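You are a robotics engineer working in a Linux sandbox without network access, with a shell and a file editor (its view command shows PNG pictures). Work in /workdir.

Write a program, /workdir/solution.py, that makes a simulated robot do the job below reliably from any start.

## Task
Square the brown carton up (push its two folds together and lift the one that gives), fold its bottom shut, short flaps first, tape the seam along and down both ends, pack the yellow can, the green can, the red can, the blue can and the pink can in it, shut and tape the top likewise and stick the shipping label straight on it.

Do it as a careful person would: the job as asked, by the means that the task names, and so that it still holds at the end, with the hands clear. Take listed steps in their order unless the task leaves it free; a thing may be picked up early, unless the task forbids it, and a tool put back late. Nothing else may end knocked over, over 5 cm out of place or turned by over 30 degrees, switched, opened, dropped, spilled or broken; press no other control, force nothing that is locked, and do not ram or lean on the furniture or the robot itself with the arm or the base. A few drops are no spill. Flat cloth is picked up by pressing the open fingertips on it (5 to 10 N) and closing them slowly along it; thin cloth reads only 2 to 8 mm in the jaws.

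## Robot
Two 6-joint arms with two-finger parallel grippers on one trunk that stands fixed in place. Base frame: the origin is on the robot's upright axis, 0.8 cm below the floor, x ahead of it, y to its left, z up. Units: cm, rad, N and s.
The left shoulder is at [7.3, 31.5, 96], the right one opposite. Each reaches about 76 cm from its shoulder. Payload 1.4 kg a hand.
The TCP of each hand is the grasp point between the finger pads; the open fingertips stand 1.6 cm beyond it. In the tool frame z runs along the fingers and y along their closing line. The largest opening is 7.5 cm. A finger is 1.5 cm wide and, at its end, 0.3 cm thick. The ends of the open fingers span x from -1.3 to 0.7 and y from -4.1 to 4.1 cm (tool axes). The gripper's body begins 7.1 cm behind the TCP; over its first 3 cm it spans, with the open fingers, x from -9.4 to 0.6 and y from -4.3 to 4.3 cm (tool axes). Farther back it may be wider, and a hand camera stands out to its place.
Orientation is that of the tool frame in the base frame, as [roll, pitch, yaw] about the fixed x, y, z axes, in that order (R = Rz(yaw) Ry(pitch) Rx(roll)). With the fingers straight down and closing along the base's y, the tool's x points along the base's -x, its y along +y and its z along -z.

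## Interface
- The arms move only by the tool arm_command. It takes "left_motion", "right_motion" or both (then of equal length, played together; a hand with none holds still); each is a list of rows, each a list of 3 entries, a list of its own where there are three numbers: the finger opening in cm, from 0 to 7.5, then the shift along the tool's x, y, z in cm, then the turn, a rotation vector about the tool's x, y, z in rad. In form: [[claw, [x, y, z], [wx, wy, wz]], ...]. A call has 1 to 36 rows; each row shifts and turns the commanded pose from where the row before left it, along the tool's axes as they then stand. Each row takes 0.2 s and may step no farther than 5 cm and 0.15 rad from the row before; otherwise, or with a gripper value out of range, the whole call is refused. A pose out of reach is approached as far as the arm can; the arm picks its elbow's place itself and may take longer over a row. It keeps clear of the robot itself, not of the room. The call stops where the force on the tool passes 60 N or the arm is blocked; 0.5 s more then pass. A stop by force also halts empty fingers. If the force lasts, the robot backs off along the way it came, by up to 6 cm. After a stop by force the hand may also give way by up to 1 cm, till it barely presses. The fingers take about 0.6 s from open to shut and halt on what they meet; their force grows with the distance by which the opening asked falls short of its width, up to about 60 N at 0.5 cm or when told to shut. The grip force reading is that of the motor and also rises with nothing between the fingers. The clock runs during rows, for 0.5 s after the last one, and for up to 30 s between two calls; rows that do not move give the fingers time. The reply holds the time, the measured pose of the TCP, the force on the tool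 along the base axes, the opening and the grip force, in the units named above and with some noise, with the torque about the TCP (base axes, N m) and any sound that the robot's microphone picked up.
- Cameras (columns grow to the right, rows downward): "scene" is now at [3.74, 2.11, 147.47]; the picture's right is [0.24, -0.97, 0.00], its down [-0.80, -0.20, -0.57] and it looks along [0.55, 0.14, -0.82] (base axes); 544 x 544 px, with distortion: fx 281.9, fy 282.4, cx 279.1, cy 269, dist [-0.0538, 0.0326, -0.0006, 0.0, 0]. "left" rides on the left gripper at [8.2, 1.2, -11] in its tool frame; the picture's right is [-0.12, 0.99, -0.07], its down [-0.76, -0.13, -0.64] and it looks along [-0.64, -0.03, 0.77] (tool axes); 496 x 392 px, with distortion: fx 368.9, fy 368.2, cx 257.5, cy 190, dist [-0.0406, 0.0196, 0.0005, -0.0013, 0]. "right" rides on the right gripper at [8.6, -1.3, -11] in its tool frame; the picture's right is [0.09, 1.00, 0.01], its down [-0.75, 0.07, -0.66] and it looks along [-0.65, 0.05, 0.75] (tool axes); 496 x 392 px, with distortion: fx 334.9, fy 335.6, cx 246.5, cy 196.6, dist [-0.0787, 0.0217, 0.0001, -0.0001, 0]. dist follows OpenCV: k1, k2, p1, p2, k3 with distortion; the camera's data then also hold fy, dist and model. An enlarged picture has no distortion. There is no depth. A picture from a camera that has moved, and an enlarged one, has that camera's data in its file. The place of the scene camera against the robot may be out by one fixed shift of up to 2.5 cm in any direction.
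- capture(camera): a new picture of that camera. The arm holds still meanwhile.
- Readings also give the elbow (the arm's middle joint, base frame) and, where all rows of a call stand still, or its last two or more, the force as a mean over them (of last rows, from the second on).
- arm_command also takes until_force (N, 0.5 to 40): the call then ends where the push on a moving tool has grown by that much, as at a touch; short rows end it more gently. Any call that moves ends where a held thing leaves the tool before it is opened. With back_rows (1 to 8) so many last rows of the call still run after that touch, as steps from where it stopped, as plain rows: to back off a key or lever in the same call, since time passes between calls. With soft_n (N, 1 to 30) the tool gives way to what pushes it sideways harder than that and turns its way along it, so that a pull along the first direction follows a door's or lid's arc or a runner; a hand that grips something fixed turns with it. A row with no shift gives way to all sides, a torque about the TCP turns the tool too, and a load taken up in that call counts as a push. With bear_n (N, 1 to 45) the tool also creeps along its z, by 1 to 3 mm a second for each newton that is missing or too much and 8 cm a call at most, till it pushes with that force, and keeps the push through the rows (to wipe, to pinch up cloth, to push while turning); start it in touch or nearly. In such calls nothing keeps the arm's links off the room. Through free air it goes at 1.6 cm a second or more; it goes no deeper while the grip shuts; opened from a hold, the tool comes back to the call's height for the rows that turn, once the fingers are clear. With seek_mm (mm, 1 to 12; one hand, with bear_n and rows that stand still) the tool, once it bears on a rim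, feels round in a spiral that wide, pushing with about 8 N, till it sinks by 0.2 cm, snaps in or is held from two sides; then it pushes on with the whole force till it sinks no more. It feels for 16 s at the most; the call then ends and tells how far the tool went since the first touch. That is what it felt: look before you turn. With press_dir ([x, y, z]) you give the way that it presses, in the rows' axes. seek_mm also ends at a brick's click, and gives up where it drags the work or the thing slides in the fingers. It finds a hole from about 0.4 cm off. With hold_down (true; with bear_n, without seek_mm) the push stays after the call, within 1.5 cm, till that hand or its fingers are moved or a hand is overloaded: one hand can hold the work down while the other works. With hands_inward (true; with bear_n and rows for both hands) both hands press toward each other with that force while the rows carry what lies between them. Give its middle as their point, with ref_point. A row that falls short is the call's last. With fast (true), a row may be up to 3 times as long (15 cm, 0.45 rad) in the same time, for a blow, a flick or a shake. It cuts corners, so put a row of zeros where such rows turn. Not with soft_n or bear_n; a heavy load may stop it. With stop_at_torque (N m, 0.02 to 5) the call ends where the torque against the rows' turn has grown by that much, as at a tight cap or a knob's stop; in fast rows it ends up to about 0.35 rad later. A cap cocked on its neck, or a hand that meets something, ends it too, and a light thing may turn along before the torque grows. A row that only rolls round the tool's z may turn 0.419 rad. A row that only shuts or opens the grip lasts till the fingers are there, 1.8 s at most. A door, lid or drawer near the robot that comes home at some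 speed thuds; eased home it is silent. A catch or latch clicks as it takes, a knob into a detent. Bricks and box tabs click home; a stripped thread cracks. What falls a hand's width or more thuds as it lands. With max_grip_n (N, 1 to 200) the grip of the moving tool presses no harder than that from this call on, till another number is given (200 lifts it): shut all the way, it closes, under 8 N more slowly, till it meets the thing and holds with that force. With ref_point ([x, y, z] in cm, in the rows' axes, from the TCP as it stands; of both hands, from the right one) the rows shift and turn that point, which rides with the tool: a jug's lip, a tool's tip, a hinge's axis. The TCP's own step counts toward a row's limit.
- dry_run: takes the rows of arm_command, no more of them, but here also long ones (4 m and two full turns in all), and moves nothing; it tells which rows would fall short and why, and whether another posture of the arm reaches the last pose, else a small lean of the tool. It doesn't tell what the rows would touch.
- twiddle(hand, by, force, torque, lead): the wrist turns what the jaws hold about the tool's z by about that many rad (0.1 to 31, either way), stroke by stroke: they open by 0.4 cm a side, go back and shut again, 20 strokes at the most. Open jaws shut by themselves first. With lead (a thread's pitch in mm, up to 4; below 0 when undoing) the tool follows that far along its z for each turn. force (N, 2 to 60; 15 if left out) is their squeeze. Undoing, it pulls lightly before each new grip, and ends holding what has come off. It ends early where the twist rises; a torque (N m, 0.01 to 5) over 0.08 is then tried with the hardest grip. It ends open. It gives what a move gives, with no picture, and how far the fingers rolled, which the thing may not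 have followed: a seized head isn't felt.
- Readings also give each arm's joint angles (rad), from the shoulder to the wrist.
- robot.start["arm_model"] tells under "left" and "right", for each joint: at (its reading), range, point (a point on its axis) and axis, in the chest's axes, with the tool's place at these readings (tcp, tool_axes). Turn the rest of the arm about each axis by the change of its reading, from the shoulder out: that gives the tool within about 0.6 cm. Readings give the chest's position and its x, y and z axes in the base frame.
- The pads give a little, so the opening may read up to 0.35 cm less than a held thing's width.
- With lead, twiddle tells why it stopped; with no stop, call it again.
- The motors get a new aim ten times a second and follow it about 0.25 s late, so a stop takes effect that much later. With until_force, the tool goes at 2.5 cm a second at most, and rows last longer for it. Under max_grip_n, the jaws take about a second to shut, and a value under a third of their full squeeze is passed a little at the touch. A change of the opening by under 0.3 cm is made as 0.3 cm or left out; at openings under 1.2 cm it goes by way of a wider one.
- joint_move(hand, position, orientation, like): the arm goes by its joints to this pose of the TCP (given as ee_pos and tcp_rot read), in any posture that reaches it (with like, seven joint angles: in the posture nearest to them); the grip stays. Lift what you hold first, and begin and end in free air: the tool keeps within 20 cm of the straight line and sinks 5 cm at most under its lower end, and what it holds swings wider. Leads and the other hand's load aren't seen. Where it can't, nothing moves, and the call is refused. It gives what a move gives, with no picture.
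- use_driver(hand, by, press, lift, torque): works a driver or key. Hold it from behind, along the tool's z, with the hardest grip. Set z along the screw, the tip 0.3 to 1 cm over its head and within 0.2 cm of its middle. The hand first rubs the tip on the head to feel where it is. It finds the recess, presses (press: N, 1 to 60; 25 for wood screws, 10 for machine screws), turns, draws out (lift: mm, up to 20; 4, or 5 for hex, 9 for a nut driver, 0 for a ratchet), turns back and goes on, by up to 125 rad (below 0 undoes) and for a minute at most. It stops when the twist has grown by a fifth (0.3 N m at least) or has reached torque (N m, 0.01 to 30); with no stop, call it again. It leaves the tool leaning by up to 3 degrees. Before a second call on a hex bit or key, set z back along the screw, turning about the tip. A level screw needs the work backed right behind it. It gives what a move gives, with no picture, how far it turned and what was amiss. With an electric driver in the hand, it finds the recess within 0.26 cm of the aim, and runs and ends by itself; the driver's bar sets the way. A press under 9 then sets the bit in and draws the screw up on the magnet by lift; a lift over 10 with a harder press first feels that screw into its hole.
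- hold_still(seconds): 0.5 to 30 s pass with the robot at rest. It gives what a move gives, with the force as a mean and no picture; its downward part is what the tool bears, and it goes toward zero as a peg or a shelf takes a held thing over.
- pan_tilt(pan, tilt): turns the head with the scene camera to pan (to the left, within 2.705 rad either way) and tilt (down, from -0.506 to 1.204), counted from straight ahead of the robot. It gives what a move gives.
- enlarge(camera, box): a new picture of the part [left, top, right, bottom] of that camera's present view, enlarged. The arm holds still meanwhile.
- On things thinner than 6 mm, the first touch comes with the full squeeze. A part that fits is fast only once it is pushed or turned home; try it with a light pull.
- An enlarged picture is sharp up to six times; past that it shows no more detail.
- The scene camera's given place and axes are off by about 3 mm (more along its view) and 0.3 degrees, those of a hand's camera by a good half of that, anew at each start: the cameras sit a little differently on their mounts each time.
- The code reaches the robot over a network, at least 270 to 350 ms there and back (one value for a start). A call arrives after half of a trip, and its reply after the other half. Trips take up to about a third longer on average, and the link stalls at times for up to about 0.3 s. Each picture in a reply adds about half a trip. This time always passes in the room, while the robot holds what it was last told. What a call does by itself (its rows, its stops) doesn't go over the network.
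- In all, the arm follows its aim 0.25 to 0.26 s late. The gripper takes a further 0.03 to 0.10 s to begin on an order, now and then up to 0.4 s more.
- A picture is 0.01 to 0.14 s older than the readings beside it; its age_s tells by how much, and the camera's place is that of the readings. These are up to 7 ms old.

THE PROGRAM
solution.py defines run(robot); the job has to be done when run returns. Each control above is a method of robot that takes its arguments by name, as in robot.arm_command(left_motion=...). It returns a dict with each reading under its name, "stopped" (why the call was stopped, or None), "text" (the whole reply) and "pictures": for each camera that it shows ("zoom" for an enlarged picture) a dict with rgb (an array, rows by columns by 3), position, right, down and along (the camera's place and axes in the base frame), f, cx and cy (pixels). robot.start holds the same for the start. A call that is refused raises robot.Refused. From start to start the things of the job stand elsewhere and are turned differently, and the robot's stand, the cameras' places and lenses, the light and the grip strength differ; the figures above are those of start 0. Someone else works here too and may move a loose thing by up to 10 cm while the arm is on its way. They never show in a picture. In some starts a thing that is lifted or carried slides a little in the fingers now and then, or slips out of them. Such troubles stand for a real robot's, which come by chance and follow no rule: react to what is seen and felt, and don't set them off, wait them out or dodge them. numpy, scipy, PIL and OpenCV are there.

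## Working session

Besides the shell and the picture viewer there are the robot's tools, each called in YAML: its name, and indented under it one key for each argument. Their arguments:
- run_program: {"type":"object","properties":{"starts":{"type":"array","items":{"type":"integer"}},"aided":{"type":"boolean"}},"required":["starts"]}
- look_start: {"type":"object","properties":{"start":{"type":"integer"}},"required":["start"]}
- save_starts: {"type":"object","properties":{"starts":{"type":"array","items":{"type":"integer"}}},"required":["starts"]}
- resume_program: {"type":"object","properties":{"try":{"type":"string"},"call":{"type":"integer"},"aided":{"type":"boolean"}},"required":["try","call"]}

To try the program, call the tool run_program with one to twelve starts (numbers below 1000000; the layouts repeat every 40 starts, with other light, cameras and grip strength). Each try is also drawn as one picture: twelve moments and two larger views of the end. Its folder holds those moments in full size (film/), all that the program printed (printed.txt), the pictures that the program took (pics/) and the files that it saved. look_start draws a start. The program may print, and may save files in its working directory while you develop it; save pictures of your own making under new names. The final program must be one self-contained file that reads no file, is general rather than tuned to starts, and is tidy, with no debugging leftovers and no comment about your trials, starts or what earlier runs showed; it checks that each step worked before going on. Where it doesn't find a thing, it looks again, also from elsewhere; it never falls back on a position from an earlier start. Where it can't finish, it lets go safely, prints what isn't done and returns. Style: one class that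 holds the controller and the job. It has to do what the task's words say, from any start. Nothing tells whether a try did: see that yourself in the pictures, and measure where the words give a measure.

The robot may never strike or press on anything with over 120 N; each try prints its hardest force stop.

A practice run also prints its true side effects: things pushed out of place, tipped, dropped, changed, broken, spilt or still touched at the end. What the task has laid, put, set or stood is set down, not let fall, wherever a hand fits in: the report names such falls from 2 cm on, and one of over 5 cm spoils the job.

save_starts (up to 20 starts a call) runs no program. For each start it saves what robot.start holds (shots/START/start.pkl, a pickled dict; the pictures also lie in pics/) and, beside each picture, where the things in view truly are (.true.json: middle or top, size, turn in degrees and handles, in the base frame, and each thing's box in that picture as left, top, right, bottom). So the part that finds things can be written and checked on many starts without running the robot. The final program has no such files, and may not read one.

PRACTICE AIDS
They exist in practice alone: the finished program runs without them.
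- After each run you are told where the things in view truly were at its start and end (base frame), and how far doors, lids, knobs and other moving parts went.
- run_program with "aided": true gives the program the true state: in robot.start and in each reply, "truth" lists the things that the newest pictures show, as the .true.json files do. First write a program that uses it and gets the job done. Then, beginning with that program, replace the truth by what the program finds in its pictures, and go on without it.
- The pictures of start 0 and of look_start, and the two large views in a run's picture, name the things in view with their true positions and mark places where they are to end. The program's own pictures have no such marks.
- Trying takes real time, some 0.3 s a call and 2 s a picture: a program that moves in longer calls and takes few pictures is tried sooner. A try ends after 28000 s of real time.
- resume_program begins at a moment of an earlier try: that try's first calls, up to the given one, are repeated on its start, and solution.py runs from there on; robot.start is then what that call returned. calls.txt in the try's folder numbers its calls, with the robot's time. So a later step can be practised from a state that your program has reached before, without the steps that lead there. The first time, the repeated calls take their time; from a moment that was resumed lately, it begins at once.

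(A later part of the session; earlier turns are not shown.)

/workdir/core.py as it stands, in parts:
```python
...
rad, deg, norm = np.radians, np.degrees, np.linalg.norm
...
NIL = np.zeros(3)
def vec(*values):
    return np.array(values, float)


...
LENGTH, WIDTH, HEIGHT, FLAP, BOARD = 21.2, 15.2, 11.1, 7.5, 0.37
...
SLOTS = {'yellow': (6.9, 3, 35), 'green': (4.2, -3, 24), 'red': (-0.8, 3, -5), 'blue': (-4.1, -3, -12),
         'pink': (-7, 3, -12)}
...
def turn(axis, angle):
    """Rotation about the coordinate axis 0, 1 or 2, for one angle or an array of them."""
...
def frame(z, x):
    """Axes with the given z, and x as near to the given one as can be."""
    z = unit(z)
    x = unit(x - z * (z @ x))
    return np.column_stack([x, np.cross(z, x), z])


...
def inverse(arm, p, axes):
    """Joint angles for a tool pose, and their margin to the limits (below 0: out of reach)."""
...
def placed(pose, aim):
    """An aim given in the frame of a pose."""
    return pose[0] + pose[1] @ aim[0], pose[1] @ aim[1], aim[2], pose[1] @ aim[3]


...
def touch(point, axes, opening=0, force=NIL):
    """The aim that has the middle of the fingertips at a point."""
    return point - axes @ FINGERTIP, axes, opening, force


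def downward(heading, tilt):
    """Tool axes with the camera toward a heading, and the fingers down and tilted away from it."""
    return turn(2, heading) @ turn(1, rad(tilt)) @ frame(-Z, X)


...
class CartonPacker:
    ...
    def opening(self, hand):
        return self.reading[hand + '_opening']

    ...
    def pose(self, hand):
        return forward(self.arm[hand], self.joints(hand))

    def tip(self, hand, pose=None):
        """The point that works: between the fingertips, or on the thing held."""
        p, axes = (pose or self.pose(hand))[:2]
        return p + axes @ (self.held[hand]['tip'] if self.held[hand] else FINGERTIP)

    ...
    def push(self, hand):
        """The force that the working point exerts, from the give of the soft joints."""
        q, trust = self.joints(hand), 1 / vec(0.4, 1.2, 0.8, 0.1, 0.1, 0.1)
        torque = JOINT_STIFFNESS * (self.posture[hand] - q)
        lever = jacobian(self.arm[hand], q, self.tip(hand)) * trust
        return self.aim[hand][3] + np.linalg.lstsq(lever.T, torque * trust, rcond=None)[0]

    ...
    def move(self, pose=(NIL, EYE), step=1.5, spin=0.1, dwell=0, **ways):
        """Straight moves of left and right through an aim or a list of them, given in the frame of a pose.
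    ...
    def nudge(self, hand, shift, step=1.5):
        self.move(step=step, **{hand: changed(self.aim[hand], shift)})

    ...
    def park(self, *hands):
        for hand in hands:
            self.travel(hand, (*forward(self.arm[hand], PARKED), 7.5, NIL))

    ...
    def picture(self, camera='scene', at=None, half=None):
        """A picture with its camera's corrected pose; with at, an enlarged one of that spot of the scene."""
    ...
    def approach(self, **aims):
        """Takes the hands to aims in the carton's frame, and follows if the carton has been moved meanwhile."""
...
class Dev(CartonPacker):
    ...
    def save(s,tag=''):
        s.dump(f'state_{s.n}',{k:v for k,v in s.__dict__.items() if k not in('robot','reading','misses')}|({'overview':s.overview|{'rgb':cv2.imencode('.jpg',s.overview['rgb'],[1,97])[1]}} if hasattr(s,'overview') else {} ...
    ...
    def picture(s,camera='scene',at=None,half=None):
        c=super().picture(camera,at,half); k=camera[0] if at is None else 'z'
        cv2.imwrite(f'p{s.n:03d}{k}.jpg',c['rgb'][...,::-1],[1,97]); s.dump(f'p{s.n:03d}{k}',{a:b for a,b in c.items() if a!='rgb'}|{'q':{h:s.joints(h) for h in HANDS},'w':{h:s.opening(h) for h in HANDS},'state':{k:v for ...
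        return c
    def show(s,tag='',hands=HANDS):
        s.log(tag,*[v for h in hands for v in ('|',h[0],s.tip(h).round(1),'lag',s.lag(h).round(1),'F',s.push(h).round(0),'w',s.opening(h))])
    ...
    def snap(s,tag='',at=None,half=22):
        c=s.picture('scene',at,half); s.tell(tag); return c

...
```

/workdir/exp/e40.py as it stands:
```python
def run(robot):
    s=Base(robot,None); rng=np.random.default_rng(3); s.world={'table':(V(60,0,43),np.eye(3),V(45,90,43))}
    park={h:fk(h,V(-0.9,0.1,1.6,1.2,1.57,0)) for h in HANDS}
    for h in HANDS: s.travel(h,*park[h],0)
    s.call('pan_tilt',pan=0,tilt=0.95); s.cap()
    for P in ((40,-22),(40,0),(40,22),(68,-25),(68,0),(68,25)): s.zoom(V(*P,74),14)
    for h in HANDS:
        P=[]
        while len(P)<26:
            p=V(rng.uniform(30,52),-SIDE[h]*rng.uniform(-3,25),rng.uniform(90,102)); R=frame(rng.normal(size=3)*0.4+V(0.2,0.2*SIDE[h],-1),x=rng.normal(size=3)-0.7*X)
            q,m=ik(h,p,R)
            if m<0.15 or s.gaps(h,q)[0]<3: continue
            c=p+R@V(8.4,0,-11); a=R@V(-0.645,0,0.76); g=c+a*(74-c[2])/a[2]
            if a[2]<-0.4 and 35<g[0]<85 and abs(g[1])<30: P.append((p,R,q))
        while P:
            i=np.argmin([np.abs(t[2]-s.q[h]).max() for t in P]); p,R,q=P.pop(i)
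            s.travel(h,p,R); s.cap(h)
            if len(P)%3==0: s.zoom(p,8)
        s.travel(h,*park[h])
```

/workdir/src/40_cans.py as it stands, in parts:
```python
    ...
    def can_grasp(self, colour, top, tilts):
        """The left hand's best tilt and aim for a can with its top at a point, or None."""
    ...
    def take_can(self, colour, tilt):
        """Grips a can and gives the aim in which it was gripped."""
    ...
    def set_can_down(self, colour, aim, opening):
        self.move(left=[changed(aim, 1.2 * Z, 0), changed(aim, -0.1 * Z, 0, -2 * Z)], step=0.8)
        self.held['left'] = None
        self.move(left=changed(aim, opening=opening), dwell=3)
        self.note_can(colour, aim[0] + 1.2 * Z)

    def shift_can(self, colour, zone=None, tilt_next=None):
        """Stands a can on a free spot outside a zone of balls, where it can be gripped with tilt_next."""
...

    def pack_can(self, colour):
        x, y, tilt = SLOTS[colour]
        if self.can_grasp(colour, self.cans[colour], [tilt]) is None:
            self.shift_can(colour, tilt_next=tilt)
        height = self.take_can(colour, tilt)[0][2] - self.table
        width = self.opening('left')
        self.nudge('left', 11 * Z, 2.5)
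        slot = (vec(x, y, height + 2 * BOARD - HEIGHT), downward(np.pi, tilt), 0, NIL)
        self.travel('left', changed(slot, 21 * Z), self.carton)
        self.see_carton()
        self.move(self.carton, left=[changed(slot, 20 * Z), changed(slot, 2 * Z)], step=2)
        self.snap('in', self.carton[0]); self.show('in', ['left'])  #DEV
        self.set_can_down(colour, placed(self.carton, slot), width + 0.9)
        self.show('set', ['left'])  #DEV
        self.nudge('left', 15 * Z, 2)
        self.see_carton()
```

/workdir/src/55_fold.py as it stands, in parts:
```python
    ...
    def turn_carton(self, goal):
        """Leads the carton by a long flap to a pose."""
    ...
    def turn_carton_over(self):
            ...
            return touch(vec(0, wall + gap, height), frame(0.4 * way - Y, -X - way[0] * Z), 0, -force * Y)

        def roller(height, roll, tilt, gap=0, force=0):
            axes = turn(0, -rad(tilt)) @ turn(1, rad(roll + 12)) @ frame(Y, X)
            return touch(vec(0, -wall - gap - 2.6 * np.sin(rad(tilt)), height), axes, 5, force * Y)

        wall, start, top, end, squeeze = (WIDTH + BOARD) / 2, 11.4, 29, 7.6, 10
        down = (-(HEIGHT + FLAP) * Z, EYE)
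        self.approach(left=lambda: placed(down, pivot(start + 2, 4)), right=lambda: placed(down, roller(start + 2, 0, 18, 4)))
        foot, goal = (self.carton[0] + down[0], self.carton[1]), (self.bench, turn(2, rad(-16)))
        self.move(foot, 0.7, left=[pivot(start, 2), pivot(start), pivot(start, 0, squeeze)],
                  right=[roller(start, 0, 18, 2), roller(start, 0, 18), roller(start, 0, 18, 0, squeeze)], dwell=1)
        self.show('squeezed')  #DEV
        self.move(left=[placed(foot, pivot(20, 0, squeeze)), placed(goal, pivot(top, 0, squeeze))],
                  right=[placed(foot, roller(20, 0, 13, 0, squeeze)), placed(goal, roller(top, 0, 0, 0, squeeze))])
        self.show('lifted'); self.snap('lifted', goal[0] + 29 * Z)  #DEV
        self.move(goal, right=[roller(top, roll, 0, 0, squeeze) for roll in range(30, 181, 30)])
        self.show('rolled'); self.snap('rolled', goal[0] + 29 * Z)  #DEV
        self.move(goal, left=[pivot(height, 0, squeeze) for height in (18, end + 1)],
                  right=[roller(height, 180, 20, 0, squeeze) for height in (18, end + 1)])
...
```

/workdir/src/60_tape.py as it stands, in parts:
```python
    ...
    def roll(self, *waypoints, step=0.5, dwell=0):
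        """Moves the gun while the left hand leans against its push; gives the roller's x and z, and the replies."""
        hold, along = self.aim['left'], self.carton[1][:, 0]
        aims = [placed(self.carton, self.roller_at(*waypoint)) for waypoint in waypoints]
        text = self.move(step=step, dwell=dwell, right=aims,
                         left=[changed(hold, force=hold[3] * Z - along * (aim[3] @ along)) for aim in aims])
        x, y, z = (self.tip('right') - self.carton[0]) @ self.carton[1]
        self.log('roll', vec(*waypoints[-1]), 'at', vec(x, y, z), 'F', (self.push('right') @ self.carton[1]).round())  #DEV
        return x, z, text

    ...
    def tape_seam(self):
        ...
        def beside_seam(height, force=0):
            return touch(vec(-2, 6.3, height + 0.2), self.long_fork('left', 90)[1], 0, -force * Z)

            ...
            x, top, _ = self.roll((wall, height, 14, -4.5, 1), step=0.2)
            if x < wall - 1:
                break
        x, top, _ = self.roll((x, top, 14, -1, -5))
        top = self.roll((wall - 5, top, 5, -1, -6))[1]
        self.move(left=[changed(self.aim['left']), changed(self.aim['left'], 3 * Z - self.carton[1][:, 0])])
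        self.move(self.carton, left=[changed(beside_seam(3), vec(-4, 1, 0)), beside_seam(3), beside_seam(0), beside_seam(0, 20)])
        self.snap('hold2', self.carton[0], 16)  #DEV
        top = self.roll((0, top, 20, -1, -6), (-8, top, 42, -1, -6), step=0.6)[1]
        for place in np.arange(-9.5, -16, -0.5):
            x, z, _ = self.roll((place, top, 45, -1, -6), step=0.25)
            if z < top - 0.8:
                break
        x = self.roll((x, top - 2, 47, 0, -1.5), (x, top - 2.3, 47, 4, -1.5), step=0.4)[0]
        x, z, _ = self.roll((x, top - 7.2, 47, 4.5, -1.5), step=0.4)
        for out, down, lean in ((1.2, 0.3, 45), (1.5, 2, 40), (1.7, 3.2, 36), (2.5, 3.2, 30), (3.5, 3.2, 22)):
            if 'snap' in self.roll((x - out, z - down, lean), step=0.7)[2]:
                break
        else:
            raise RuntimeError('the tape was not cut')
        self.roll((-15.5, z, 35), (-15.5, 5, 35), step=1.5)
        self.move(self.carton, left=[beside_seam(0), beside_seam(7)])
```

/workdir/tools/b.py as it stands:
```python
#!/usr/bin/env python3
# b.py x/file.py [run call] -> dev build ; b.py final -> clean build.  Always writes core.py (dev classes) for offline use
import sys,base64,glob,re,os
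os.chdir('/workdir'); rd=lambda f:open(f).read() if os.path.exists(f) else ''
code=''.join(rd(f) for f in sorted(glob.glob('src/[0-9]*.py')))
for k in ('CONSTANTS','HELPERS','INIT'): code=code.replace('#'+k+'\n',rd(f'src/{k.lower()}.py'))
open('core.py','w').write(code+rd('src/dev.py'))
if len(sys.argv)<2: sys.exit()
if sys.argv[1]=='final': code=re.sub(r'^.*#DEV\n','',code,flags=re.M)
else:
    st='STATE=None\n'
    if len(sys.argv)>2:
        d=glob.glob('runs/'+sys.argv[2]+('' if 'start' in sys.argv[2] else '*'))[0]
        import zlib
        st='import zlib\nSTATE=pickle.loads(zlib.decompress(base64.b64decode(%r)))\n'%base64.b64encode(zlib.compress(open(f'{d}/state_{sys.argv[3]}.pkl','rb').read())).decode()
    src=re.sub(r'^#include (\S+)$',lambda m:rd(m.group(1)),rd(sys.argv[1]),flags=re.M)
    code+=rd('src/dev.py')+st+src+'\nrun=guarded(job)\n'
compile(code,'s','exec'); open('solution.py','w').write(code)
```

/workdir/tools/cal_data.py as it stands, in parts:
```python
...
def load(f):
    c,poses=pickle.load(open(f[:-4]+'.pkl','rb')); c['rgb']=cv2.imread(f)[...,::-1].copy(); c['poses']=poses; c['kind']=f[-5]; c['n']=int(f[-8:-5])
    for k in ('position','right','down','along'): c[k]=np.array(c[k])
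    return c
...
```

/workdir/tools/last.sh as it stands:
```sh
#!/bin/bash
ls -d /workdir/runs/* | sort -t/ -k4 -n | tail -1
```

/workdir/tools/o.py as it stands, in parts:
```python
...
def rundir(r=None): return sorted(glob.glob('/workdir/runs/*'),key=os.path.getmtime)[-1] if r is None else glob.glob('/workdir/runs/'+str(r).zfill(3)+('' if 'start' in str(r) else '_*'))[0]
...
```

View /workdir/runs/071_start18/film.png

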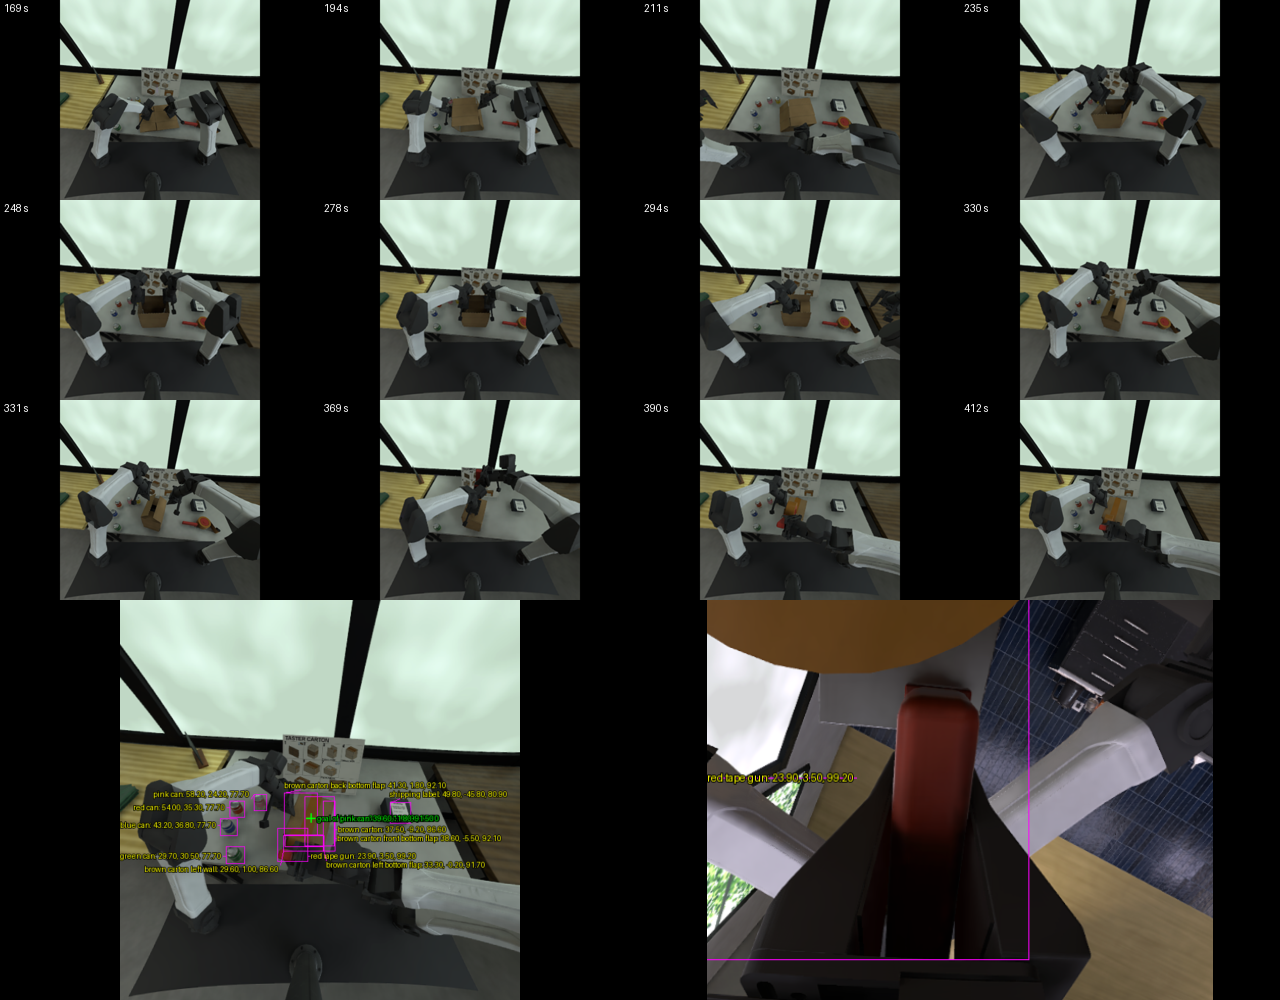

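```bash
cd /workdir && cat exp/e39.py; cat runs/062*/log.txt | tail -50; ls runs/071_start18 runs/071_start18/film
```

```text
#include exp/inc1.py
def run(robot):
    s=Base(robot,STATE); z0=s.z0; c,ex=s.c,s.ex; M=c; ey=np.cross(Z,ex); R=('right',)
    g=V(33.6,-42,76.3); grip=GRIP; Rg=RG
    H=lambda z,w,f=0:flap(c-6.5*ex+w/2*ey+z*Z,ey,-ex,90,0,f,w,0,0.3)
    s.go(left=[H(0,3,24)],hold=3)
    G=lambda x,z,l,fx=0,fz=0:gunpose(c+x*ex+z*Z+0.6*ey,ex,l)+(0,fx*ex+fz*Z)
    def pull(W,**kw):
        L=s.aim['left']; r=s.go(right=[G(*w) for w in W],left=[L[:3]+(V(0,0,L[3][2])-ex*(w[3] if len(w)>3 else 0),) for w in W],**kw)
        p,Q=s.pose('right'); d=p+Q@s.point['right']-c; f=s.felt('right')
        s.log('aim',np.round(W[-1],1),'at',V(d@ex,d@ey,d[2]),'felt',V(f@ex,f@ey,f[2]).round(1))
        return d@ex,d[2],r['text']
    xw,z,_=pull([(11.5,-6,8,-5)],v=0.5,hold=2)
    xw,z,_=pull([(xw,-5,8,-5,1),(xw,-1,14,-4.5,1)],v=0.4); s.snap('up',M+8*ex,10)
    for zc in np.arange(-0.5,4,0.4):
        x,z,_=pull([(xw,zc,14,-4.5,1)],v=0.2)
        if x<xw-1: break
    s.snap('edge',M+8*ex,10)
    x,zt,_=pull([(x,z,14,-1,-5)],v=0.5); x,zt,_=pull([(xw-5,zt,5,-1,-6)],v=0.5); s.snap('on',M+8*ex,10); s.save()
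    L=s.aim['left']; H2=lambda z,f=0:flap(c-2*ex+6.3*ey+z*Z,ey,-ex,90,0,f,0,28,0.2)
    s.go(left=[L[:3],(L[0]+3*Z-ex,None),(H2(3)[0]-4*ex+ey,H2(3)[1]),H2(3),H2(0),H2(0,20)],v=1.5); s.show('hold2'); s.snap('hold2',M,16); s.xw,s.zt=xw,zt; s.save()
    x,zt,_=pull([(0,zt,20,-1,-6)],v=0.6); x,zt,_=pull([(-8,zt,42,-1,-6)],v=0.6); s.snap('end',M,16); s.zt=zt; s.save()
    for xc in np.arange(-9,-16,-0.5):
        x,z,_=pull([(xc,zt,45,-1,-6)],v=0.25)
        if z<zt-0.8: break
    s.snap('edge2',M-5*ex,14)
    x,z,_=pull([(x,zt-2,47,0,-1.5),(x,zt-2.3,47,4,-1.5)],v=0.4)
    x,z,_=pull([(x,zt-7.7,47,4.5,-1.5)],v=0.4); s.snap('down',M-5*ex,16); s.cap('left'); s.save()
    for w in ((x-1,z-.5,40),(x-1.5,z-1.5,30),(x-1.7,z-2.5,20),(x-1.7,z-3.5,10)):
        if 'snap' in pull([w],v=0.7)[2]: break
    pull([(-16,-7.5,30),(-16,4,30)],v=1); s.travel('right',g+rot(Z,rad(-100))@grip+15*Z,rot(Z,rad(-100))@Rg); s.go(left=[H2(0),H2(6)]); s.snap('off',M-5*ex,16); s.cap('left'); s.save()
[128] aim [11.5 -6.   8.  -5. ] at [12.48  0.74 -5.47] felt [-5.2  1.  -1.9]
[129] TEXT heard: rip, rip
[129] aim [12.5 -1.  14.  -4.5  1. ] at [12.7   1.21 -0.03] felt [-4.2  0.2 -0.5]
[130] up {'lebo': 92.7, 'frbo': 90.4, 'lewa': 87.4, 'babo': 88.6, 'bawa': 92.6, 'ribo': 92.6, 'riwa': 87.4} ([37.4, -6.4, 86.6], -27.0, 90) [40.9, 0.5, 91.5]
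[131] aim [12.7 -0.5 14.  -4.5  1. ] at [12.73  0.92  0.25] felt [-4.6 -0.4  0.8]
[132] aim [12.7 -0.1 14.  -4.5  1. ] at [12.69  0.91  0.91] felt [-4.2  0.5 -0.1]
[133] aim [12.7  0.3 14.  -4.5  1. ] at [12.34  1.2   1.5 ] felt [-3.8  0.3 -0.7]
[134] TEXT heard: rip
[134] aim [12.7  0.7 14.  -4.5  1. ] at [12.2   1.16  1.92] felt [-3.7  0.5 -1. ]
[135] aim [12.7  1.1 14.  -4.5  1. ] at [10.4   1.64  2.32] felt [-2.5 -0.1 -1.6]
[136] edge {'lebo': 92.7, 'frbo': 90.4, 'lewa': 87.5, 'babo': 88.9, 'bawa': 92.5, 'ribo': 92.6, 'riwa': 87.5} ([37.4, -6.4, 86.6], -27.0, 90) [40.9, 0.5, 91.5]
[137] TEXT heard: rip
[137] aim [10.4  2.3 14.  -1.  -5. ] at [7.83 0.85 2.2 ] felt [ 0.8  0.1 -6.2]
[138] TEXT heard: rip
[138] aim [ 7.7  2.2  5.  -1.  -6. ] at [6.84 0.58 1.99] felt [-0.5 -0.4 -6.1]
[139] on {'lebo': 92.7, 'frbo': 90.4, 'lewa': 87.5, 'babo': 89.0, 'bawa': 92.5, 'ribo': 92.6, 'riwa': 87.5} ([37.3, -6.5, 86.6], -27.0, 90) [40.8, 0.4, 91.5]
[139] CHECKPOINT 
[140] hold2 l p [41.7  6.8 93.9] err [-0.  -0.   0.2] felt [  0.2  -0.4 -21.2] op 0.0 37
[140] hold2 r p [ 49.2  -3.2 114.6] err [-0.4  0.2 -0.3] felt [-0.3 -0.  -6.4] op 2.17 53
[141] hold2 {'babo': 89.2, 'bawa': 92.5, 'lebo': 92.7, 'frbo': 90.4, 'ribo': 92.6, 'lewa': 87.5, 'riwa': 87.5} ([37.0, -7.0, 86.6], -27.0, 90) [40.5, -0.2, 91.5]
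[141] CHECKPOINT 
[142] TEXT heard: rip, rip, rip, rip
[142] aim [ 0.  2. 20. -1. -6.] at [-0.54  1.06  2.48] felt [-0.3  0.5 -7.2]
[143] TEXT heard: rip, rip, rip, rip
[143] aim [-8.   2.5 42.  -1.  -6. ] at [-8.44  0.93  2.51] felt [ 0.   0.7 -7.1]
[144] end {'babo': 89.3, 'bawa': 92.5, 'lebo': 92.7, 'frbo': 90.3, 'ribo': 92.6, 'lewa': 87.5, 'riwa': 87.5} ([37.0, -7.0, 86.6], -27.0, 90) [40.5, -0.2, 91.5]
[144] CHECKPOINT 
[145] TEXT heard: rip
[145] aim [-9.   2.5 45.  -1.  -6. ] at [-9.61  0.83  2.48] felt [ 1.1  1.9 -8. ]
[146] aim [-9.5  2.5 45.  -1.  -6. ] at [-9.9   0.88  2.45] felt [-0.5  0.1 -6.3]
[147] aim [-10.    2.5  45.   -1.   -6. ] at [-10.4    0.85   2.49] felt [ 0.4  1.3 -7.6]
[148] aim [-10.5   2.5  45.   -1.   -6. ] at [-12.73   0.34   0.18] felt [ 2.1  2.2 -5.5]
[149] edge2 {'babo': 89.4, 'bawa': 92.5, 'lebo': 92.7, 'frbo': 90.3, 'ribo': 92.6, 'lewa': 87.5, 'riwa': 87.5} ([37.1, -7.0, 86.6], -27.0, 90) [40.5, -0.2, 91.5]
[150] aim [-12.7   0.2  47.    4.   -1.5] at [-12.13  -0.27  -0.36] felt [ 3.5  0.6 -0.7]
[151] TEXT heard: rip
[151] aim [-12.1  -5.2  47.    4.5  -1.5] at [-12.07   0.3   -5.53] felt [ 5.1  0.9 -2. ]
[152] down {'babo': 89.4, 'bawa': 92.5, 'lebo': 92.7, 'frbo': 90.3, 'ribo': 92.6, 'lewa': 87.5, 'riwa': 87.5} ([37.1, -7.1, 86.6], -27.0, 90) [40.6, -0.2, 91.5]
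[153] CHECKPOINT 
[154] aim [-13.1  -6.   40. ] at [-13.47   1.15  -5.7 ] felt [ 0.3 -0.  -0.3]
[155] aim [-13.6  -7.   30. ] at [-14.48   1.59  -6.33] felt [ 1.5  1.5 -2.8]
[156] aim [-13.8  -8.   20. ] at [-16.17   3.18  -5.62] felt [ 2.1  1.5 -4. ]
[157] aim [-13.8  -9.   10. ] at [-16.92   4.44  -4.65] felt [ 2.5 -0.2 -3.6]
[158] TEXT heard: snap
[158] aim [-16   4  30] at [-16.29   1.06   4.19] felt [ 0.1 -0.5 -0.4]
[161] off {'babo': 89.4, 'lebo': 92.7, 'bawa': 92.5, 'frbo': 90.3, 'ribo': 92.6, 'lewa': 87.5, 'riwa': 87.5, 'bato': -1.2} ([37.1, -7.6, 86.6], -26.0, 90) [40.5, -0.7, 91.5]
[162] CHECKPOINT 
runs/071_start18:
calls.txt
film
film.png
log.txt
p163s.jpg
p163s.pkl
p165r.jpg
p165r.pkl
p170z.jpg
p170z.pkl
p172z.jpg
p172z.pkl
p174z.jpg
p174z.pkl
p184z.jpg
p184z.pkl
pics
printed.txt
solution.py
state_168.pkl
state_171.pkl
state_198.pkl
truth_163.json
truth_165.json
truth_170.json
truth_172.json
truth_174.json
truth_184.json

runs/071_start18/film:
00_169s.png
01_194s.png
02_211s.png
03_235s.png
04_248s.png
05_278s.png
06_294s.png
07_330s.png
08_331s.png
09_369s.png
10_390s.png
11_412s.png
```

```bash
cd /workdir && for r in 058 059 060 061; do echo == $r; grep -B7 -A2 "snap" runs/$r*/log.txt | cut -c1-170 | grep -v "lebo"; done; ls exp | tr '\n' ' '; tail -12 exp/e36.py exp/e37.py | cut -c1-260
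```

```text
== 058
[126] CHECKPOINT 
[127] press l p [36.8  1.8 94.2] err [0.1 0.3 0.3] felt [  4.2  -2.8 -18.6] op 5.64 0
[127] press r p [ 55.   -6.2 107.6] err [ 0.4 -0.3  0.8] felt [-4.6  2.7 -1.6] op 2.17 53
[128] TEXT heard: rip, rip
[128] over l p [36.6  1.6 94.2] err [-0.1  0.1  0.3] felt [  1.4  -0.8 -18.4] op 5.35 0
[128] over r p [ 51.5  -4.2 115.5] err [-1.   0.6  0.5] felt [-0.3  0.5 -1.2] op 2.17 53
[130] TEXT heard: snap, rip, rip
[131] hold2 l p [41.7  6.9 94. ] err [0.  0.1 0.3] felt [  0.2  -0.7 -19.1] op 0.0 41
[131] hold2 r p [ 48.6  -2.9 114.7] err [-1.2  0.6  0.5] felt [-0.3  0.1 -7.1] op 2.17 53
== 059
== 060
[139] (-1, 5.5, 25) r p [ 35.3   3.8 118.4] err [-0.   0.2  0.5] felt [ 0.1 -0.1 -0.8] op 2.17 53
[140] (-3, 6.5, 25) r p [ 33.4   4.7 119.6] err [-0.1  0.2  0.8] felt [ 0.8  0.4 -2.2] op 2.17 53
[143] (-4, 6.5, 0) r p [ 40.8   1.1 119.7] err [-0.   0.2  0.4] felt [-0.3 -0.7  0.4] op 2.17 53
[144] (-4, 5, -15) r p [ 45.4  -1.3 116.6] err [-0.   0.   0.4] felt [-0.2 -0.3 -0.1] op 2.17 53
[145] (-4.5, 4, -25) r p [ 47.8  -2.6 113.7] err [-0.1 -0.1  0.3] felt [-0.2 -0.1 -0.2] op 2.17 53
[148] TEXT heard: snap
[148] (-5, 4, -35) r p [ 49.9  -3.6 111.4] err [-0.1 -0.   0.3] felt [-0.1 -0.1 -0.3] op 2.17 53
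== 061
[130] over l p [34.1  2.7 93.9] err [-0.3  0.2  0. ] felt [  1.2  -0.6 -23.8] op 5.65 0
[130] over r p [ 50.3  -4.3 114.1] err [ 1.  -1.  -0.1] felt [-2.4  1.6 -4. ] op 2.17 54
[133] hold2 l p [40.7  7.4 93.8] err [-1.   0.6  0.1] felt [  1.7  -2.  -21.8] op 0.0 41
[133] hold2 r p [ 47.9  -3.6 111.7] err [-0.2 -0.9 -2.4] felt [-0.2  2.6 -4. ] op 2.17 53
[134] CHECKPOINT 
[135] TEXT heard: snap
[136] top l p [38.3  8.3 93.8] err [-3.4  1.4  0.1] felt [  6.1  -3.9 -22.1] op 0.0 40
[136] top r p [ 24.2   8.2 110.1] err [ 1.8 -1.8 -0.9] felt [-3.8  2.5 -5.4] op 2.19 53
e01.py e02.py e03.py e04.py e05.py e06.py e07.py e08.py e09.py e10.py e11.py e12.py e13.py e14.py e15.py e16.py e17.py e18.py e19.py e20.py e21.py e22.py e23.py e24.py e25.py e26.py e27.py e28.py e29.py e30.py e31.py e32.py e33.py e34.py e35.py e36.py e37.py e38.py e39.py e40.py inc1.py tail: option used in invalid context -- 1
```

```bash
cd /workdir && cat exp/e40.py | cut -c1-260 | tail -12; echo; tail -n 8 exp/e37.py | cut -c1-260; cat runs/060*/log.txt | cut -c1-150; ls pics start0/pics; ls runs/067_start18 | head -20
```

```text
        P=[]
        while len(P)<26:
            p=V(rng.uniform(30,52),-SIDE[h]*rng.uniform(-3,25),rng.uniform(90,102)); R=frame(rng.normal(size=3)*0.4+V(0.2,0.2*SIDE[h],-1),x=rng.normal(size=3)-0.7*X)
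            q,m=ik(h,p,R)
            if m<0.15 or s.gaps(h,q)[0]<3: continue
            c=p+R@V(8.4,0,-11); a=R@V(-0.645,0,0.76); g=c+a*(74-c[2])/a[2]
            if a[2]<-0.4 and 35<g[0]<85 and abs(g[1])<30: P.append((p,R,q))
        while P:
            i=np.argmin([np.abs(t[2]-s.q[h]).max() for t in P]); p,R,q=P.pop(i)
            s.travel(h,p,R); s.cap(h)
            if len(P)%3==0: s.zoom(p,8)
        s.travel(h,*park[h])

    def pull(W,**kw):
        L=s.aim['left']; return s.go(right=[G(*w) for w in W],left=[L[:3]+(V(0,0,L[3][2])-ex*(w[3] if len(w)>3 else 0),) for w in W],**kw)
    pull([(4,1.4,0,-1.5,-6),(4,1.4,0,0,0)],v=0.6)
    for i,w in enumerate(((3,2.5,15),(2,3.5,25),(1,4.5,25),(-1,5.5,25),(-3,6.5,25),(-4,6.5,0),(-4,5,-15),(-4.5,4,-25),(-5,4,-35),(-5.5,4,-45),(-6,5,-55),(-7,6,-65),(-8,7,-75))):
        r=pull([w],v=0.8); s.show(str(w),R)
        if i in (2,4,7): s.snap('span',M,14); s.cap('left')
        if 'snap' in r['text']: break
    s.snap('cut',M,14); s.cap('left')
[133] TEXT heard: rip, rip
[134] (3, 2.5, 15) r p [ 42.2   0.3 116.4] err [0.  0.1 0.9] felt [-0.2 -0.2 -0.5] op 2.17 53
[135] (2, 3.5, 25) r p [ 38.    2.4 116.5] err [-0.1  0.1  0.7] felt [ 1.   0.5 -2. ] op 2.17 53
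[136] (1, 4.5, 25) r p [ 37.1   2.9 117.2] err [-0.1  0.2  0.4] felt [ 0.  -0.1 -0.7] op 2.17 53
[137] span {'babo': 90.2, 'bawa': 92.5, 'lebo': 93.6, 'frbo': 90.4, 'ribo': 92.6, 'lewa': 87.5, 'riwa': 87.5} ([37.0, -7.2, 86.6], -27.0, 90) [40.5, -
[139] (-1, 5.5, 25) r p [ 35.3   3.8 118.4] err [-0.   0.2  0.5] felt [ 0.1 -0.1 -0.8] op 2.17 53
[140] (-3, 6.5, 25) r p [ 33.4   4.7 119.6] err [-0.1  0.2  0.8] felt [ 0.8  0.4 -2.2] op 2.17 53
[141] span {'babo': 90.2, 'bawa': 92.5, 'lebo': 93.6, 'frbo': 90.4, 'ribo': 92.6, 'lewa': 87.5, 'riwa': 87.5} ([37.0, -7.2, 86.6], -27.0, 90) [40.5, -
[143] (-4, 6.5, 0) r p [ 40.8   1.1 119.7] err [-0.   0.2  0.4] felt [-0.3 -0.7  0.4] op 2.17 53
[144] (-4, 5, -15) r p [ 45.4  -1.3 116.6] err [-0.   0.   0.4] felt [-0.2 -0.3 -0.1] op 2.17 53
[145] (-4.5, 4, -25) r p [ 47.8  -2.6 113.7] err [-0.1 -0.1  0.3] felt [-0.2 -0.1 -0.2] op 2.17 53
[146] span {'babo': 90.2, 'bawa': 92.5, 'lebo': 93.0, 'frbo': 90.4, 'ribo': 92.6, 'lewa': 87.5, 'riwa': 87.5} ([37.0, -7.2, 86.6], -27.0, 90) [40.5, -
[148] TEXT heard: snap
[148] (-5, 4, -35) r p [ 49.9  -3.6 111.4] err [-0.1 -0.   0.3] felt [-0.1 -0.1 -0.3] op 2.17 53
[149] cut {'babo': 90.2, 'bawa': 92.5, 'lebo': 92.8, 'frbo': 90.4, 'ribo': 92.6, 'lewa': 87.5, 'riwa': 87.5} ([37.0, -7.2, 86.6], -27.0, 90) [40.5, -0
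pics:

start0/pics:
000_left.json
000_left.png
000_right.json
000_right.png
000_scene.json
000_scene.png
calls.txt
film
film.png
log.txt
p004s.jpg
p004s.pkl
p005z.jpg
p005z.pkl
p007l.jpg
p007l.pkl
p009l.jpg
p009l.pkl
p011l.jpg
p011l.pkl
p013l.jpg
p013l.pkl
p015l.jpg
p015l.pkl
p017l.jpg
p017l.pkl
```

```bash
cd /workdir && cat > /tmp/t.py <<'E'
import sys; sys.path.insert(0,"/workdir/tools"); from o import *
st=pickle.load(open(rundir('070')+'/state_162.pkl','rb'))
T=st['table']; wall=7.8
def pivot(height, gap=0, force=0):
    way = turn(1, -rad(np.interp(height, (12, 29), (20, 60)))) @ -Z
    return touch(vec(0, wall + gap, height), frame(0.4 * way - Y, -X - way[0] * Z), 0, -force * Y)
def roller(height, roll, tilt, gap=0, force=0):
    axes = turn(0, -rad(tilt)) @ turn(1, rad(roll + 12)) @ frame(Y, X)
    return touch(vec(0, -wall - gap - 2.6 * np.sin(rad(tilt)), height), axes, 5, force * Y)
print(deg(st['joint_offset']['right']))
for cx,cy,yaw in ((40,-2,-16),(40,-2,-22),(43,0,-16),(43,2,-22)):
  car=(vec(cx,cy,T),turn(2,rad(yaw))); print(cx,cy,yaw)
  for a in (roller(13.4,0,18,4),roller(11.4,0,18),roller(29,0,0),roller(29,90,0),roller(29,180,0),roller(7.6,180,20)):
    print('  r',*inverse(st['arm']['right'],*placed(car,a)[:2]))
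  for a in (pivot(11.4),pivot(29),pivot(7.6)): print('  l',*inverse(st['arm']['left'],*placed(car,a)[:2]))
E
python3 /tmp/t.py
```

```text
[ 0.76  0.48 -0.16  2.05  1.06  3.  ]
40 -2 -16
  r [ 0.02  0.19  2.81 -0.57  0.43 -2.15] -0.08611760870088325
  r [ 0.19  0.41  2.8  -1.    0.56 -1.91] 0.15330627408469955
  r [ 0.18 -0.12  2.78 -1.08  0.46 -1.36] 0.2691316650219626
  r [ 0.09 -0.05  2.54 -0.9   0.37  0.21] 0.33753234911369445
  r [ 0.05  0.25  2.5  -1.16  0.33  1.78] 0.28346250342500756
  r [ 0.05  0.71  2.41 -0.69  0.48  0.99] 0.44076784164868876
  l [ 0.2   0.85  1.57  0.59  0.36 -0.19] 0.3223065076220105
  l [0.18 0.3  1.85 0.12 0.29 0.14] 0.2591292135972115
  l [ 0.2   0.93  1.58  0.49  0.36 -0.19] 0.32234670238565266
40 -2 -22
  r [ 0.1   0.18  2.97 -0.95  0.57 -1.89] 0.08766518970034998
  r [ 0.27  0.44  2.9  -1.27  0.72 -1.74] 0.15333494210771548
  r [ 0.26 -0.22  2.86 -1.05  0.64 -1.36] 0.19653835120545837
  r [ 0.13 -0.15  2.63 -0.89  0.52  0.21] 0.42298540158450404
  r [ 0.07  0.17  2.61 -1.19  0.46  1.78] 0.28135430240536174
  r [ 0.07  0.72  2.55 -0.99  0.57  1.17] 0.5008384833423998
  l [ 0.21  1.    1.26  0.99  0.35 -0.46] 0.31972805218156075
  l [ 0.18  0.44  1.6   0.51  0.22 -0.15] 0.18925366983653338
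  l [ 0.21  1.08  1.28  0.9   0.35 -0.46] 0.31969323292096885
43 0 -16
  r [ 0.1   0.29  2.71 -0.69  0.49 -2.02] 0.04032061701084899
  r [ 0.24  0.47  2.67 -0.98  0.6  -1.85] 0.20936382707655365
  r [ 0.23  0.02  2.66 -1.1   0.51 -1.36] 0.39197403963720934
  r [ 0.15  0.07  2.42 -0.91  0.43  0.21] 0.3929537148659782
  r [ 0.11  0.34  2.37 -1.12  0.39  1.78] 0.2802491597227388
  r [ 0.1   0.77  2.29 -0.69  0.51  1.08] 0.4780541014164409
  l [ 0.14  0.97  1.32  0.87  0.35 -0.35] 0.3190066305782334
  l [ 0.12  0.42  1.66  0.35  0.25 -0.01] 0.2164225097674021
  l [ 0.14  1.05  1.33  0.77  0.35 -0.35] 0.3190035645552697
43 2 -22
  r [ 0.27  0.31  2.84 -1.07  0.71 -1.74] 0.21401063462613124
  r [ 0.4   0.5   2.74 -1.22  0.83 -1.66] 0.31252544703467877
  r [ 0.38 -0.03  2.71 -1.1   0.77 -1.36] 0.3425903600830629
  r [ 0.26 -0.    2.5  -0.91  0.64  0.21] 0.5566361337989685
  r [ 0.19  0.27  2.47 -1.16  0.58  1.78] 0.2769344016598332
  r [ 0.19  0.77  2.42 -1.01  0.66  1.3 ] 0.5215153437803719
  l [ 0.12  1.2   0.88  1.41  0.38 -0.72] 0.12254365447839799
  l [ 0.08  0.66  1.21  1.14  0.19 -0.61] 0.1525596942221953
  l [ 0.12  1.27  0.9   1.33  0.38 -0.72] 0.2084572388800563
```

```bash
cd /workdir && python3 - <<'E'
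s=open('src/60_tape.py').read()
old=s[s.index("        top = self.roll((0, top, 20"):s.index("        self.move(self.carton, left=[beside_seam(0), beside_seam(7)])")]
new='''        top = self.roll((0, top, 20, -1, -6), (-7, top, 38, -1, -6), (-8.7, top, 43, -1, -3), step=0.6)[1]
        for place in np.arange(-9.5, -16, -0.5):
            x, z, _ = self.roll((place, top, 45, -0.5, -2.7), step=0.25)
            if z < top - 0.7:
                break
        x = self.roll((x, top - 1.5, 47, 0, -1), (x, top - 1.7, 47, 4, -1), step=0.4)[0]
        x, z, _ = self.roll((x, top - 6.2, 47, 4.5, -1.5), step=0.4)
        self.snap('down', self.tip('right') + 3 * Z, 10); self.picture('left')  #DEV
        for out, down, lean in ((1.5, 0.2, 43), (1.5, 1.8, 28), (1.5, 2.1, 17), (1.7, 2.1, 8), (5, 3, 15), (8, 4, 8)):
            if 'snap' in self.roll((x - out, z - down, lean), step=0.7)[2]:
                break
        else:
            raise RuntimeError('the tape was not cut')
        self.roll((-16, z, 25), (-16, 5, 25), step=1.5)
        self.snap('cut', self.carton[0], 16); self.picture('left')  #DEV
'''
s=s.replace(old,new)
s=s.replace("'F', (self.push('right') @ self.carton[1]).round())","'F', (self.push('right') @ self.carton[1]).round(), 'lean', round(deg(np.arcsin((self.pose('right')[1] @ self.held['right']['grasp'][1].T)[2, 1]))), 'rips', text.count('rip,') + text.count('rip\\n') + text.endswith('rip'))")
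open('src/60_tape.py','w').write(s)
s=open('src/55_fold.py').read()
s=s.replace("roller(start + 2, 0, 18, 4)","roller(start + 2, 22, 18, 4)").replace("roller(start, 0, 18, 2)","roller(start, 10, 18, 2)")
open('src/55_fold.py','w').write(s)
s=open('src/40_cans.py').read()
old=s[s.index("    def pack_can"):]
new='''    def pack_can(self, colour):
        def over_slot(rise, opening=0):
            """High up, the arm does not reach with its fingers straight down, so that the can goes in aslant."""
            high = np.interp(rise, (10, 20), (0, 1))
            return (vec(x, y, height + 2 * BOARD - HEIGHT + rise), downward(np.pi, tilt + high * max(20 - tilt, 0)),
                    opening, NIL)

        x, y, tilt = SLOTS[colour]
        if self.can_grasp(colour, self.cans[colour], [tilt]) is None:
            self.shift_can(colour, tilt_next=tilt)
        height = self.take_can(colour, tilt)[0][2] - self.table
        loose = self.opening('left') + 0.9
        self.nudge('left', 11 * Z, 2.5)
        self.approach(left=lambda: over_slot(21))
        self.move(self.carton, left=[over_slot(rise) for rise in (20, 10, 2)], step=2)
        self.snap('in', self.carton[0]); self.show('in', ['left'])  #DEV
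        self.set_can_down(colour, placed(self.carton, over_slot(0)), loose)
        self.show('set', ['left'])  #DEV
        self.move(self.carton, left=[over_slot(rise, loose) for rise in (10, 15)], step=2)
        self.see_carton()
'''
s=s.replace(old,new); open('src/40_cans.py','w').write(s)
E
cat > x/a.py <<'E'
#include x/stubs.py
def job(s):
    s.picture()
    for f in (s.tape_seam,s.put_gun_back,lambda:s.park('left'),s.see_carton,s.turn_carton_over):
        f(); s.save(f.__name__)
    s.turn_carton((s.bench+vec(-3,9,11.4),turn(2,rad(-18))))
    s.park('right'); s.save('turned')
    for c in SLOTS: s.pack_can(c); s.save(c)
E
python3 tools/b.py x/a.py 071 171 && python3 tools/fake.py 071
```

```text
209 ['tape_seam:1090', 'roll:1051', 'move:381', 'play:355'] gap,body,margins [10.58  0.48  0.67  0.9 ] pair [ 0. 17.] rows [0 1 0 0] 2
210 ['tape_seam:1090', 'roll:1051', 'move:381', 'play:355'] gap,body,margins [10.6  -0.02  0.67  0.91] pair [ 0. 17.] rows [0 1 0 0] 2
211 ['tape_seam:1093', 'roll:1051', 'move:381', 'play:355'] gap,body,margins [10.79 -0.75  0.57  0.81] pair [ 0. 17.] rows [0 5 7 7] 8
212 ['tape_seam:1094', 'roll:1051', 'move:381', 'play:355'] gap,body,margins [12.05 -0.36  0.56  0.65] pair [ 0. 17.] rows [ 0 11 11 11] 12
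215 ['tape_seam:1097', 'roll:1051', 'move:381', 'play:355'] gap,body,margins [11.7  -0.31  0.61  0.69] pair [ 0. 17.] rows [1 0 0 0] 2
[323] CHECKPOINT end t 630.95
```

resume_program:
  try: "071_start18"
  call: 171
  aided: true

```text
start 18: the program ran to its end; ended at 418 s after 32 calls; force stops 0; side effects: order box back bottom is still touched; order gun is still touched; picture: runs/072_start18/film.png
truly, at the start (base frame, cm): brown carton middle [42.5, 0.7, 73.6], turned -96.0 degrees; yellow can middle [58.5, 15.8, 77.7], turned 12.0 degrees; brown carton inside top [37.6, 1.2, 81.3], turned -96.0 degrees; green can middle [29.7, 30.5, 77.7], turned 168.0 degrees; red can middle [50.8, 28.5, 77.7], turned -164.0 degrees; blue can middle [43.2, 36.8, 77.7], turned 90.0 degrees; pink can middle [58.2, 24.2, 77.7], turned -165.0 degrees; shipping label middle [49.8, -45.8, 80.9], turned -96.0 degrees; red tape gun middle [33.6, -42.0, 76.3], turned -100.0 degrees; label feeder middle [52.3, -46.0, 77.2], turned -96.0 degrees; brown carton right bottom flap middle [31.7, -16.3, 73.9], turned to -0.0 degrees (shut 90.0, open 0.0); brown carton right wall middle [40.7, -17.2, 73.9], turned to 2.0 degrees (shut 90.0, open 0.0); brown carton back bottom flap middle [31.6, -13.2, 74.5], turned to 0.0 degrees (shut 90.0, open 0.0); brown carton back wall middle [41.0, -14.2, 74.5], turned to 178.0 degrees (shut 90.0, open 0.0); brown carton right top flap middle [49.6, -18.1, 73.9], turned to -0.0 degrees (shut 90.0, open 0.0); brown carton back top flap middle [50.3, -15.2, 74.5], turned to 0.0 degrees (shut 90.0, open 0.0)
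truly, at the end (base frame, cm): brown carton middle [37.6, -9.3, 86.6], turned -15.0 degrees; yellow can middle [58.5, 15.8, 77.7], turned 12.0 degrees; brown carton inside top [39.6, -1.9, 91.5], turned -15.0 degrees; green can middle [29.7, 30.5, 77.7], turned 168.0 degrees; red can middle [54.0, 35.3, 77.7], turned -154.0 degrees; blue can middle [43.2, 36.8, 77.7], turned 90.0 degrees; pink can middle [58.2, 24.2, 77.7], turned -165.0 degrees; shipping label middle [49.8, -45.8, 80.9], turned -96.0 degrees; brown carton back bottom flap middle [41.3, 1.7, 92.1], turned to 90.3 degrees (shut 90.0, open 0.0); brown carton back wall middle [42.3, 5.3, 86.6], turned to 92.6 degrees (shut 90.0, open 0.0); red tape gun middle [23.8, 2.9, 98.2], turned -1.0 degrees; brown carton left bottom flap middle [33.3, -0.3, 91.7], turned to 90.1 degrees (shut 90.0, open 0.0); brown carton front bottom flap middle [38.6, -5.6, 92.1], turned to 90.3 degrees (shut 90.0, open 0.0); brown carton left wall middle [29.7, 0.9, 86.6], turned to 87.4 degrees (shut 90.0, open 0.0); brown carton back top flap middle [42.4, 5.4, 77.2], turned to -1.4 degrees (shut 90.0, open 0.0); brown carton left top flap middle [29.6, 0.9, 77.6], turned to -1.2 degrees (shut 90.0, open 0.0)
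truly, parts that move: brown carton right bottom flap turns from 90 (shut) to 0 (open) degrees: -0 at the start, -0 to 90.5 on the way, 90.5 at the end; brown carton right wall turns from 90 (shut) to 0 (open) degrees: 2 at the start, 2 to 87.4 on the way, 87.4 at the end; brown carton back bottom flap turns from 90 (shut) to 0 (open) degrees: 0 at the start, 0 to 90.3 on the way, 90.3 at the end; brown carton back wall turns from 90 (shut) to 0 (open) degrees: 178 at the start, 92.6 to 178 on the way, 92.6 at the end; brown carton right top flap turns from 90 (shut) to 0 (open) degrees: -0 at the start, -0 to -0 on the way, -0 at the end; brown carton back top flap turns from 90 (shut) to 0 (open) degrees: 0 at the start, -1.4 to 1 on the way, -1.4 at the end; brown carton front bottom flap turns from 90 (shut) to 0 (open) degrees: 52.7 at the start, 52.7 to 90.3 on the way, 90.3 at the end; brown carton left bottom flap turns from 90 (shut) to 0 (open) degrees: 89.6 at the start, 89.6 to 90.1 on the way, 90.1 at the end
```

```bash
cd /workdir && cat $(tools/last.sh)/log.txt | grep -v "see TRUE" | cut -c1-200
```

```text
[173]    carton [39.93 -1.7  92.  ] -16 87.4 [90.1 90.5 90.3 90.3]
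[175] gun TRUE babo=90 frbo=90 lebo=90 leto=-1 lewa=87 ribo=90 ([37.4, -9.0, 86.6], -16.0, 90) [39.6, -1.6, 91.5]
[177] roll [11.8 -6.   8.  -5. ] at [10.7   0.15 -5.82] F [-4.  1. -1.] lean 6 rips 0
[178] roll [10.7 -1.  14.  -4.5  1. ] at [10.85  0.26 -0.63] F [-4.  0.  0.] lean 14 rips 3
[179] roll [10.85 -0.5  14.   -4.5   1.  ] at [10.28  0.53  0.39] F [-4.  1. -1.] lean 14 rips 0
[180] roll [10.85 -0.1  14.   -4.5   1.  ] at [10.12  0.51  0.68] F [-4.  1. -1.] lean 13 rips 0
[181] roll [10.85  0.3  14.   -4.5   1.  ] at [7.21 1.21 1.17] F [-2. -0. -2.] lean 10 rips 1
[182] roll [ 7.21  1.17 14.   -1.   -5.  ] at [5.   0.19 1.  ] F [ 1.  1. -7.] lean 11 rips 1
[183] roll [ 5.85  1.    5.   -1.   -6.  ] at [4.96 0.12 1.  ] F [-0. -0. -6.] lean 4 rips 0
[186] hold2 TRUE babo=90 frbo=90 lebo=90 lewa=87 ribo=90 ([37.4, -9.1, 86.6], -16.0, 90) [39.5, -1.7, 91.5]
[188] roll [-8.7  1.  43.  -1.  -3. ] at [-9.34  0.28  1.12] F [ 0.  1. -4.] lean 42 rips 7
[189] roll [-9.5   1.12 45.   -0.5  -2.7 ] at [-9.83  0.27  1.15] F [-0. -0. -3.] lean 45 rips 0
[190] roll [-10.     1.12  45.    -0.5   -2.7 ] at [-10.2    0.24   1.14] F [-1. -1. -1.] lean 45 rips 0
[191] roll [-10.5    1.12  45.    -0.5   -2.7 ] at [-10.58   0.11   1.18] F [-1. -0. -3.] lean 45 rips 0
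[192] roll [-11.     1.12  45.    -0.5   -2.7 ] at [-11.04   0.06   1.16] F [ 0.  1. -4.] lean 45 rips 0
[193] roll [-11.5    1.12  45.    -0.5   -2.7 ] at [-12.56  -0.18  -0.1 ] F [ 1.  1. -3.] lean 43 rips 0
[194] roll [-12.56  -0.58  47.     4.    -1.  ] at [-12.25  -0.74  -0.94] F [ 5.  1. -1.] lean 48 rips 0
[195] roll [-12.25  -5.08  47.     4.5   -1.5 ] at [-12.27  -0.36  -5.49] F [ 5.  0. -2.] lean 47 rips 2
[196] down TRUE babo=90 frbo=90 lebo=90 leto=-1 lewa=87 ribo=90 ([37.4, -9.1, 86.6], -16.0, 90) [39.5, -1.7, 91.5]
[198] roll [-13.77  -5.69  43.  ] at [-13.94   0.35  -5.52] F [-0. -1.  1.] lean 43 rips 0
[199] roll [-13.77  -7.29  28.  ] at [-14.42   0.83  -6.61] F [ 1.  2. -2.] lean 27 rips 0
[200] roll [-13.77  -7.59  17.  ] at [-15.58   2.41  -5.49] F [ 2. -0. -2.] lean 16 rips 0
[201] roll [-13.97  -7.59   8.  ] at [-16.02   2.57  -4.79] F [ 2.  0. -4.] lean 7 rips 0
[202] roll [-17.27  -8.49  15.  ] at [-17.47   1.45  -7.19] F [ 0.  0. -2.] lean 15 rips 0
[203] roll [-20.27  -9.49   8.  ] at [-20.53   0.69  -8.78] F [ 0.  1. -2.] lean 8 rips 0
[203] FAILED f(); s.save(f.__name__) | raise RuntimeError('the tape was not cut') | RuntimeError: the tape was not cut
[203] CHECKPOINT end t 418.2
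```

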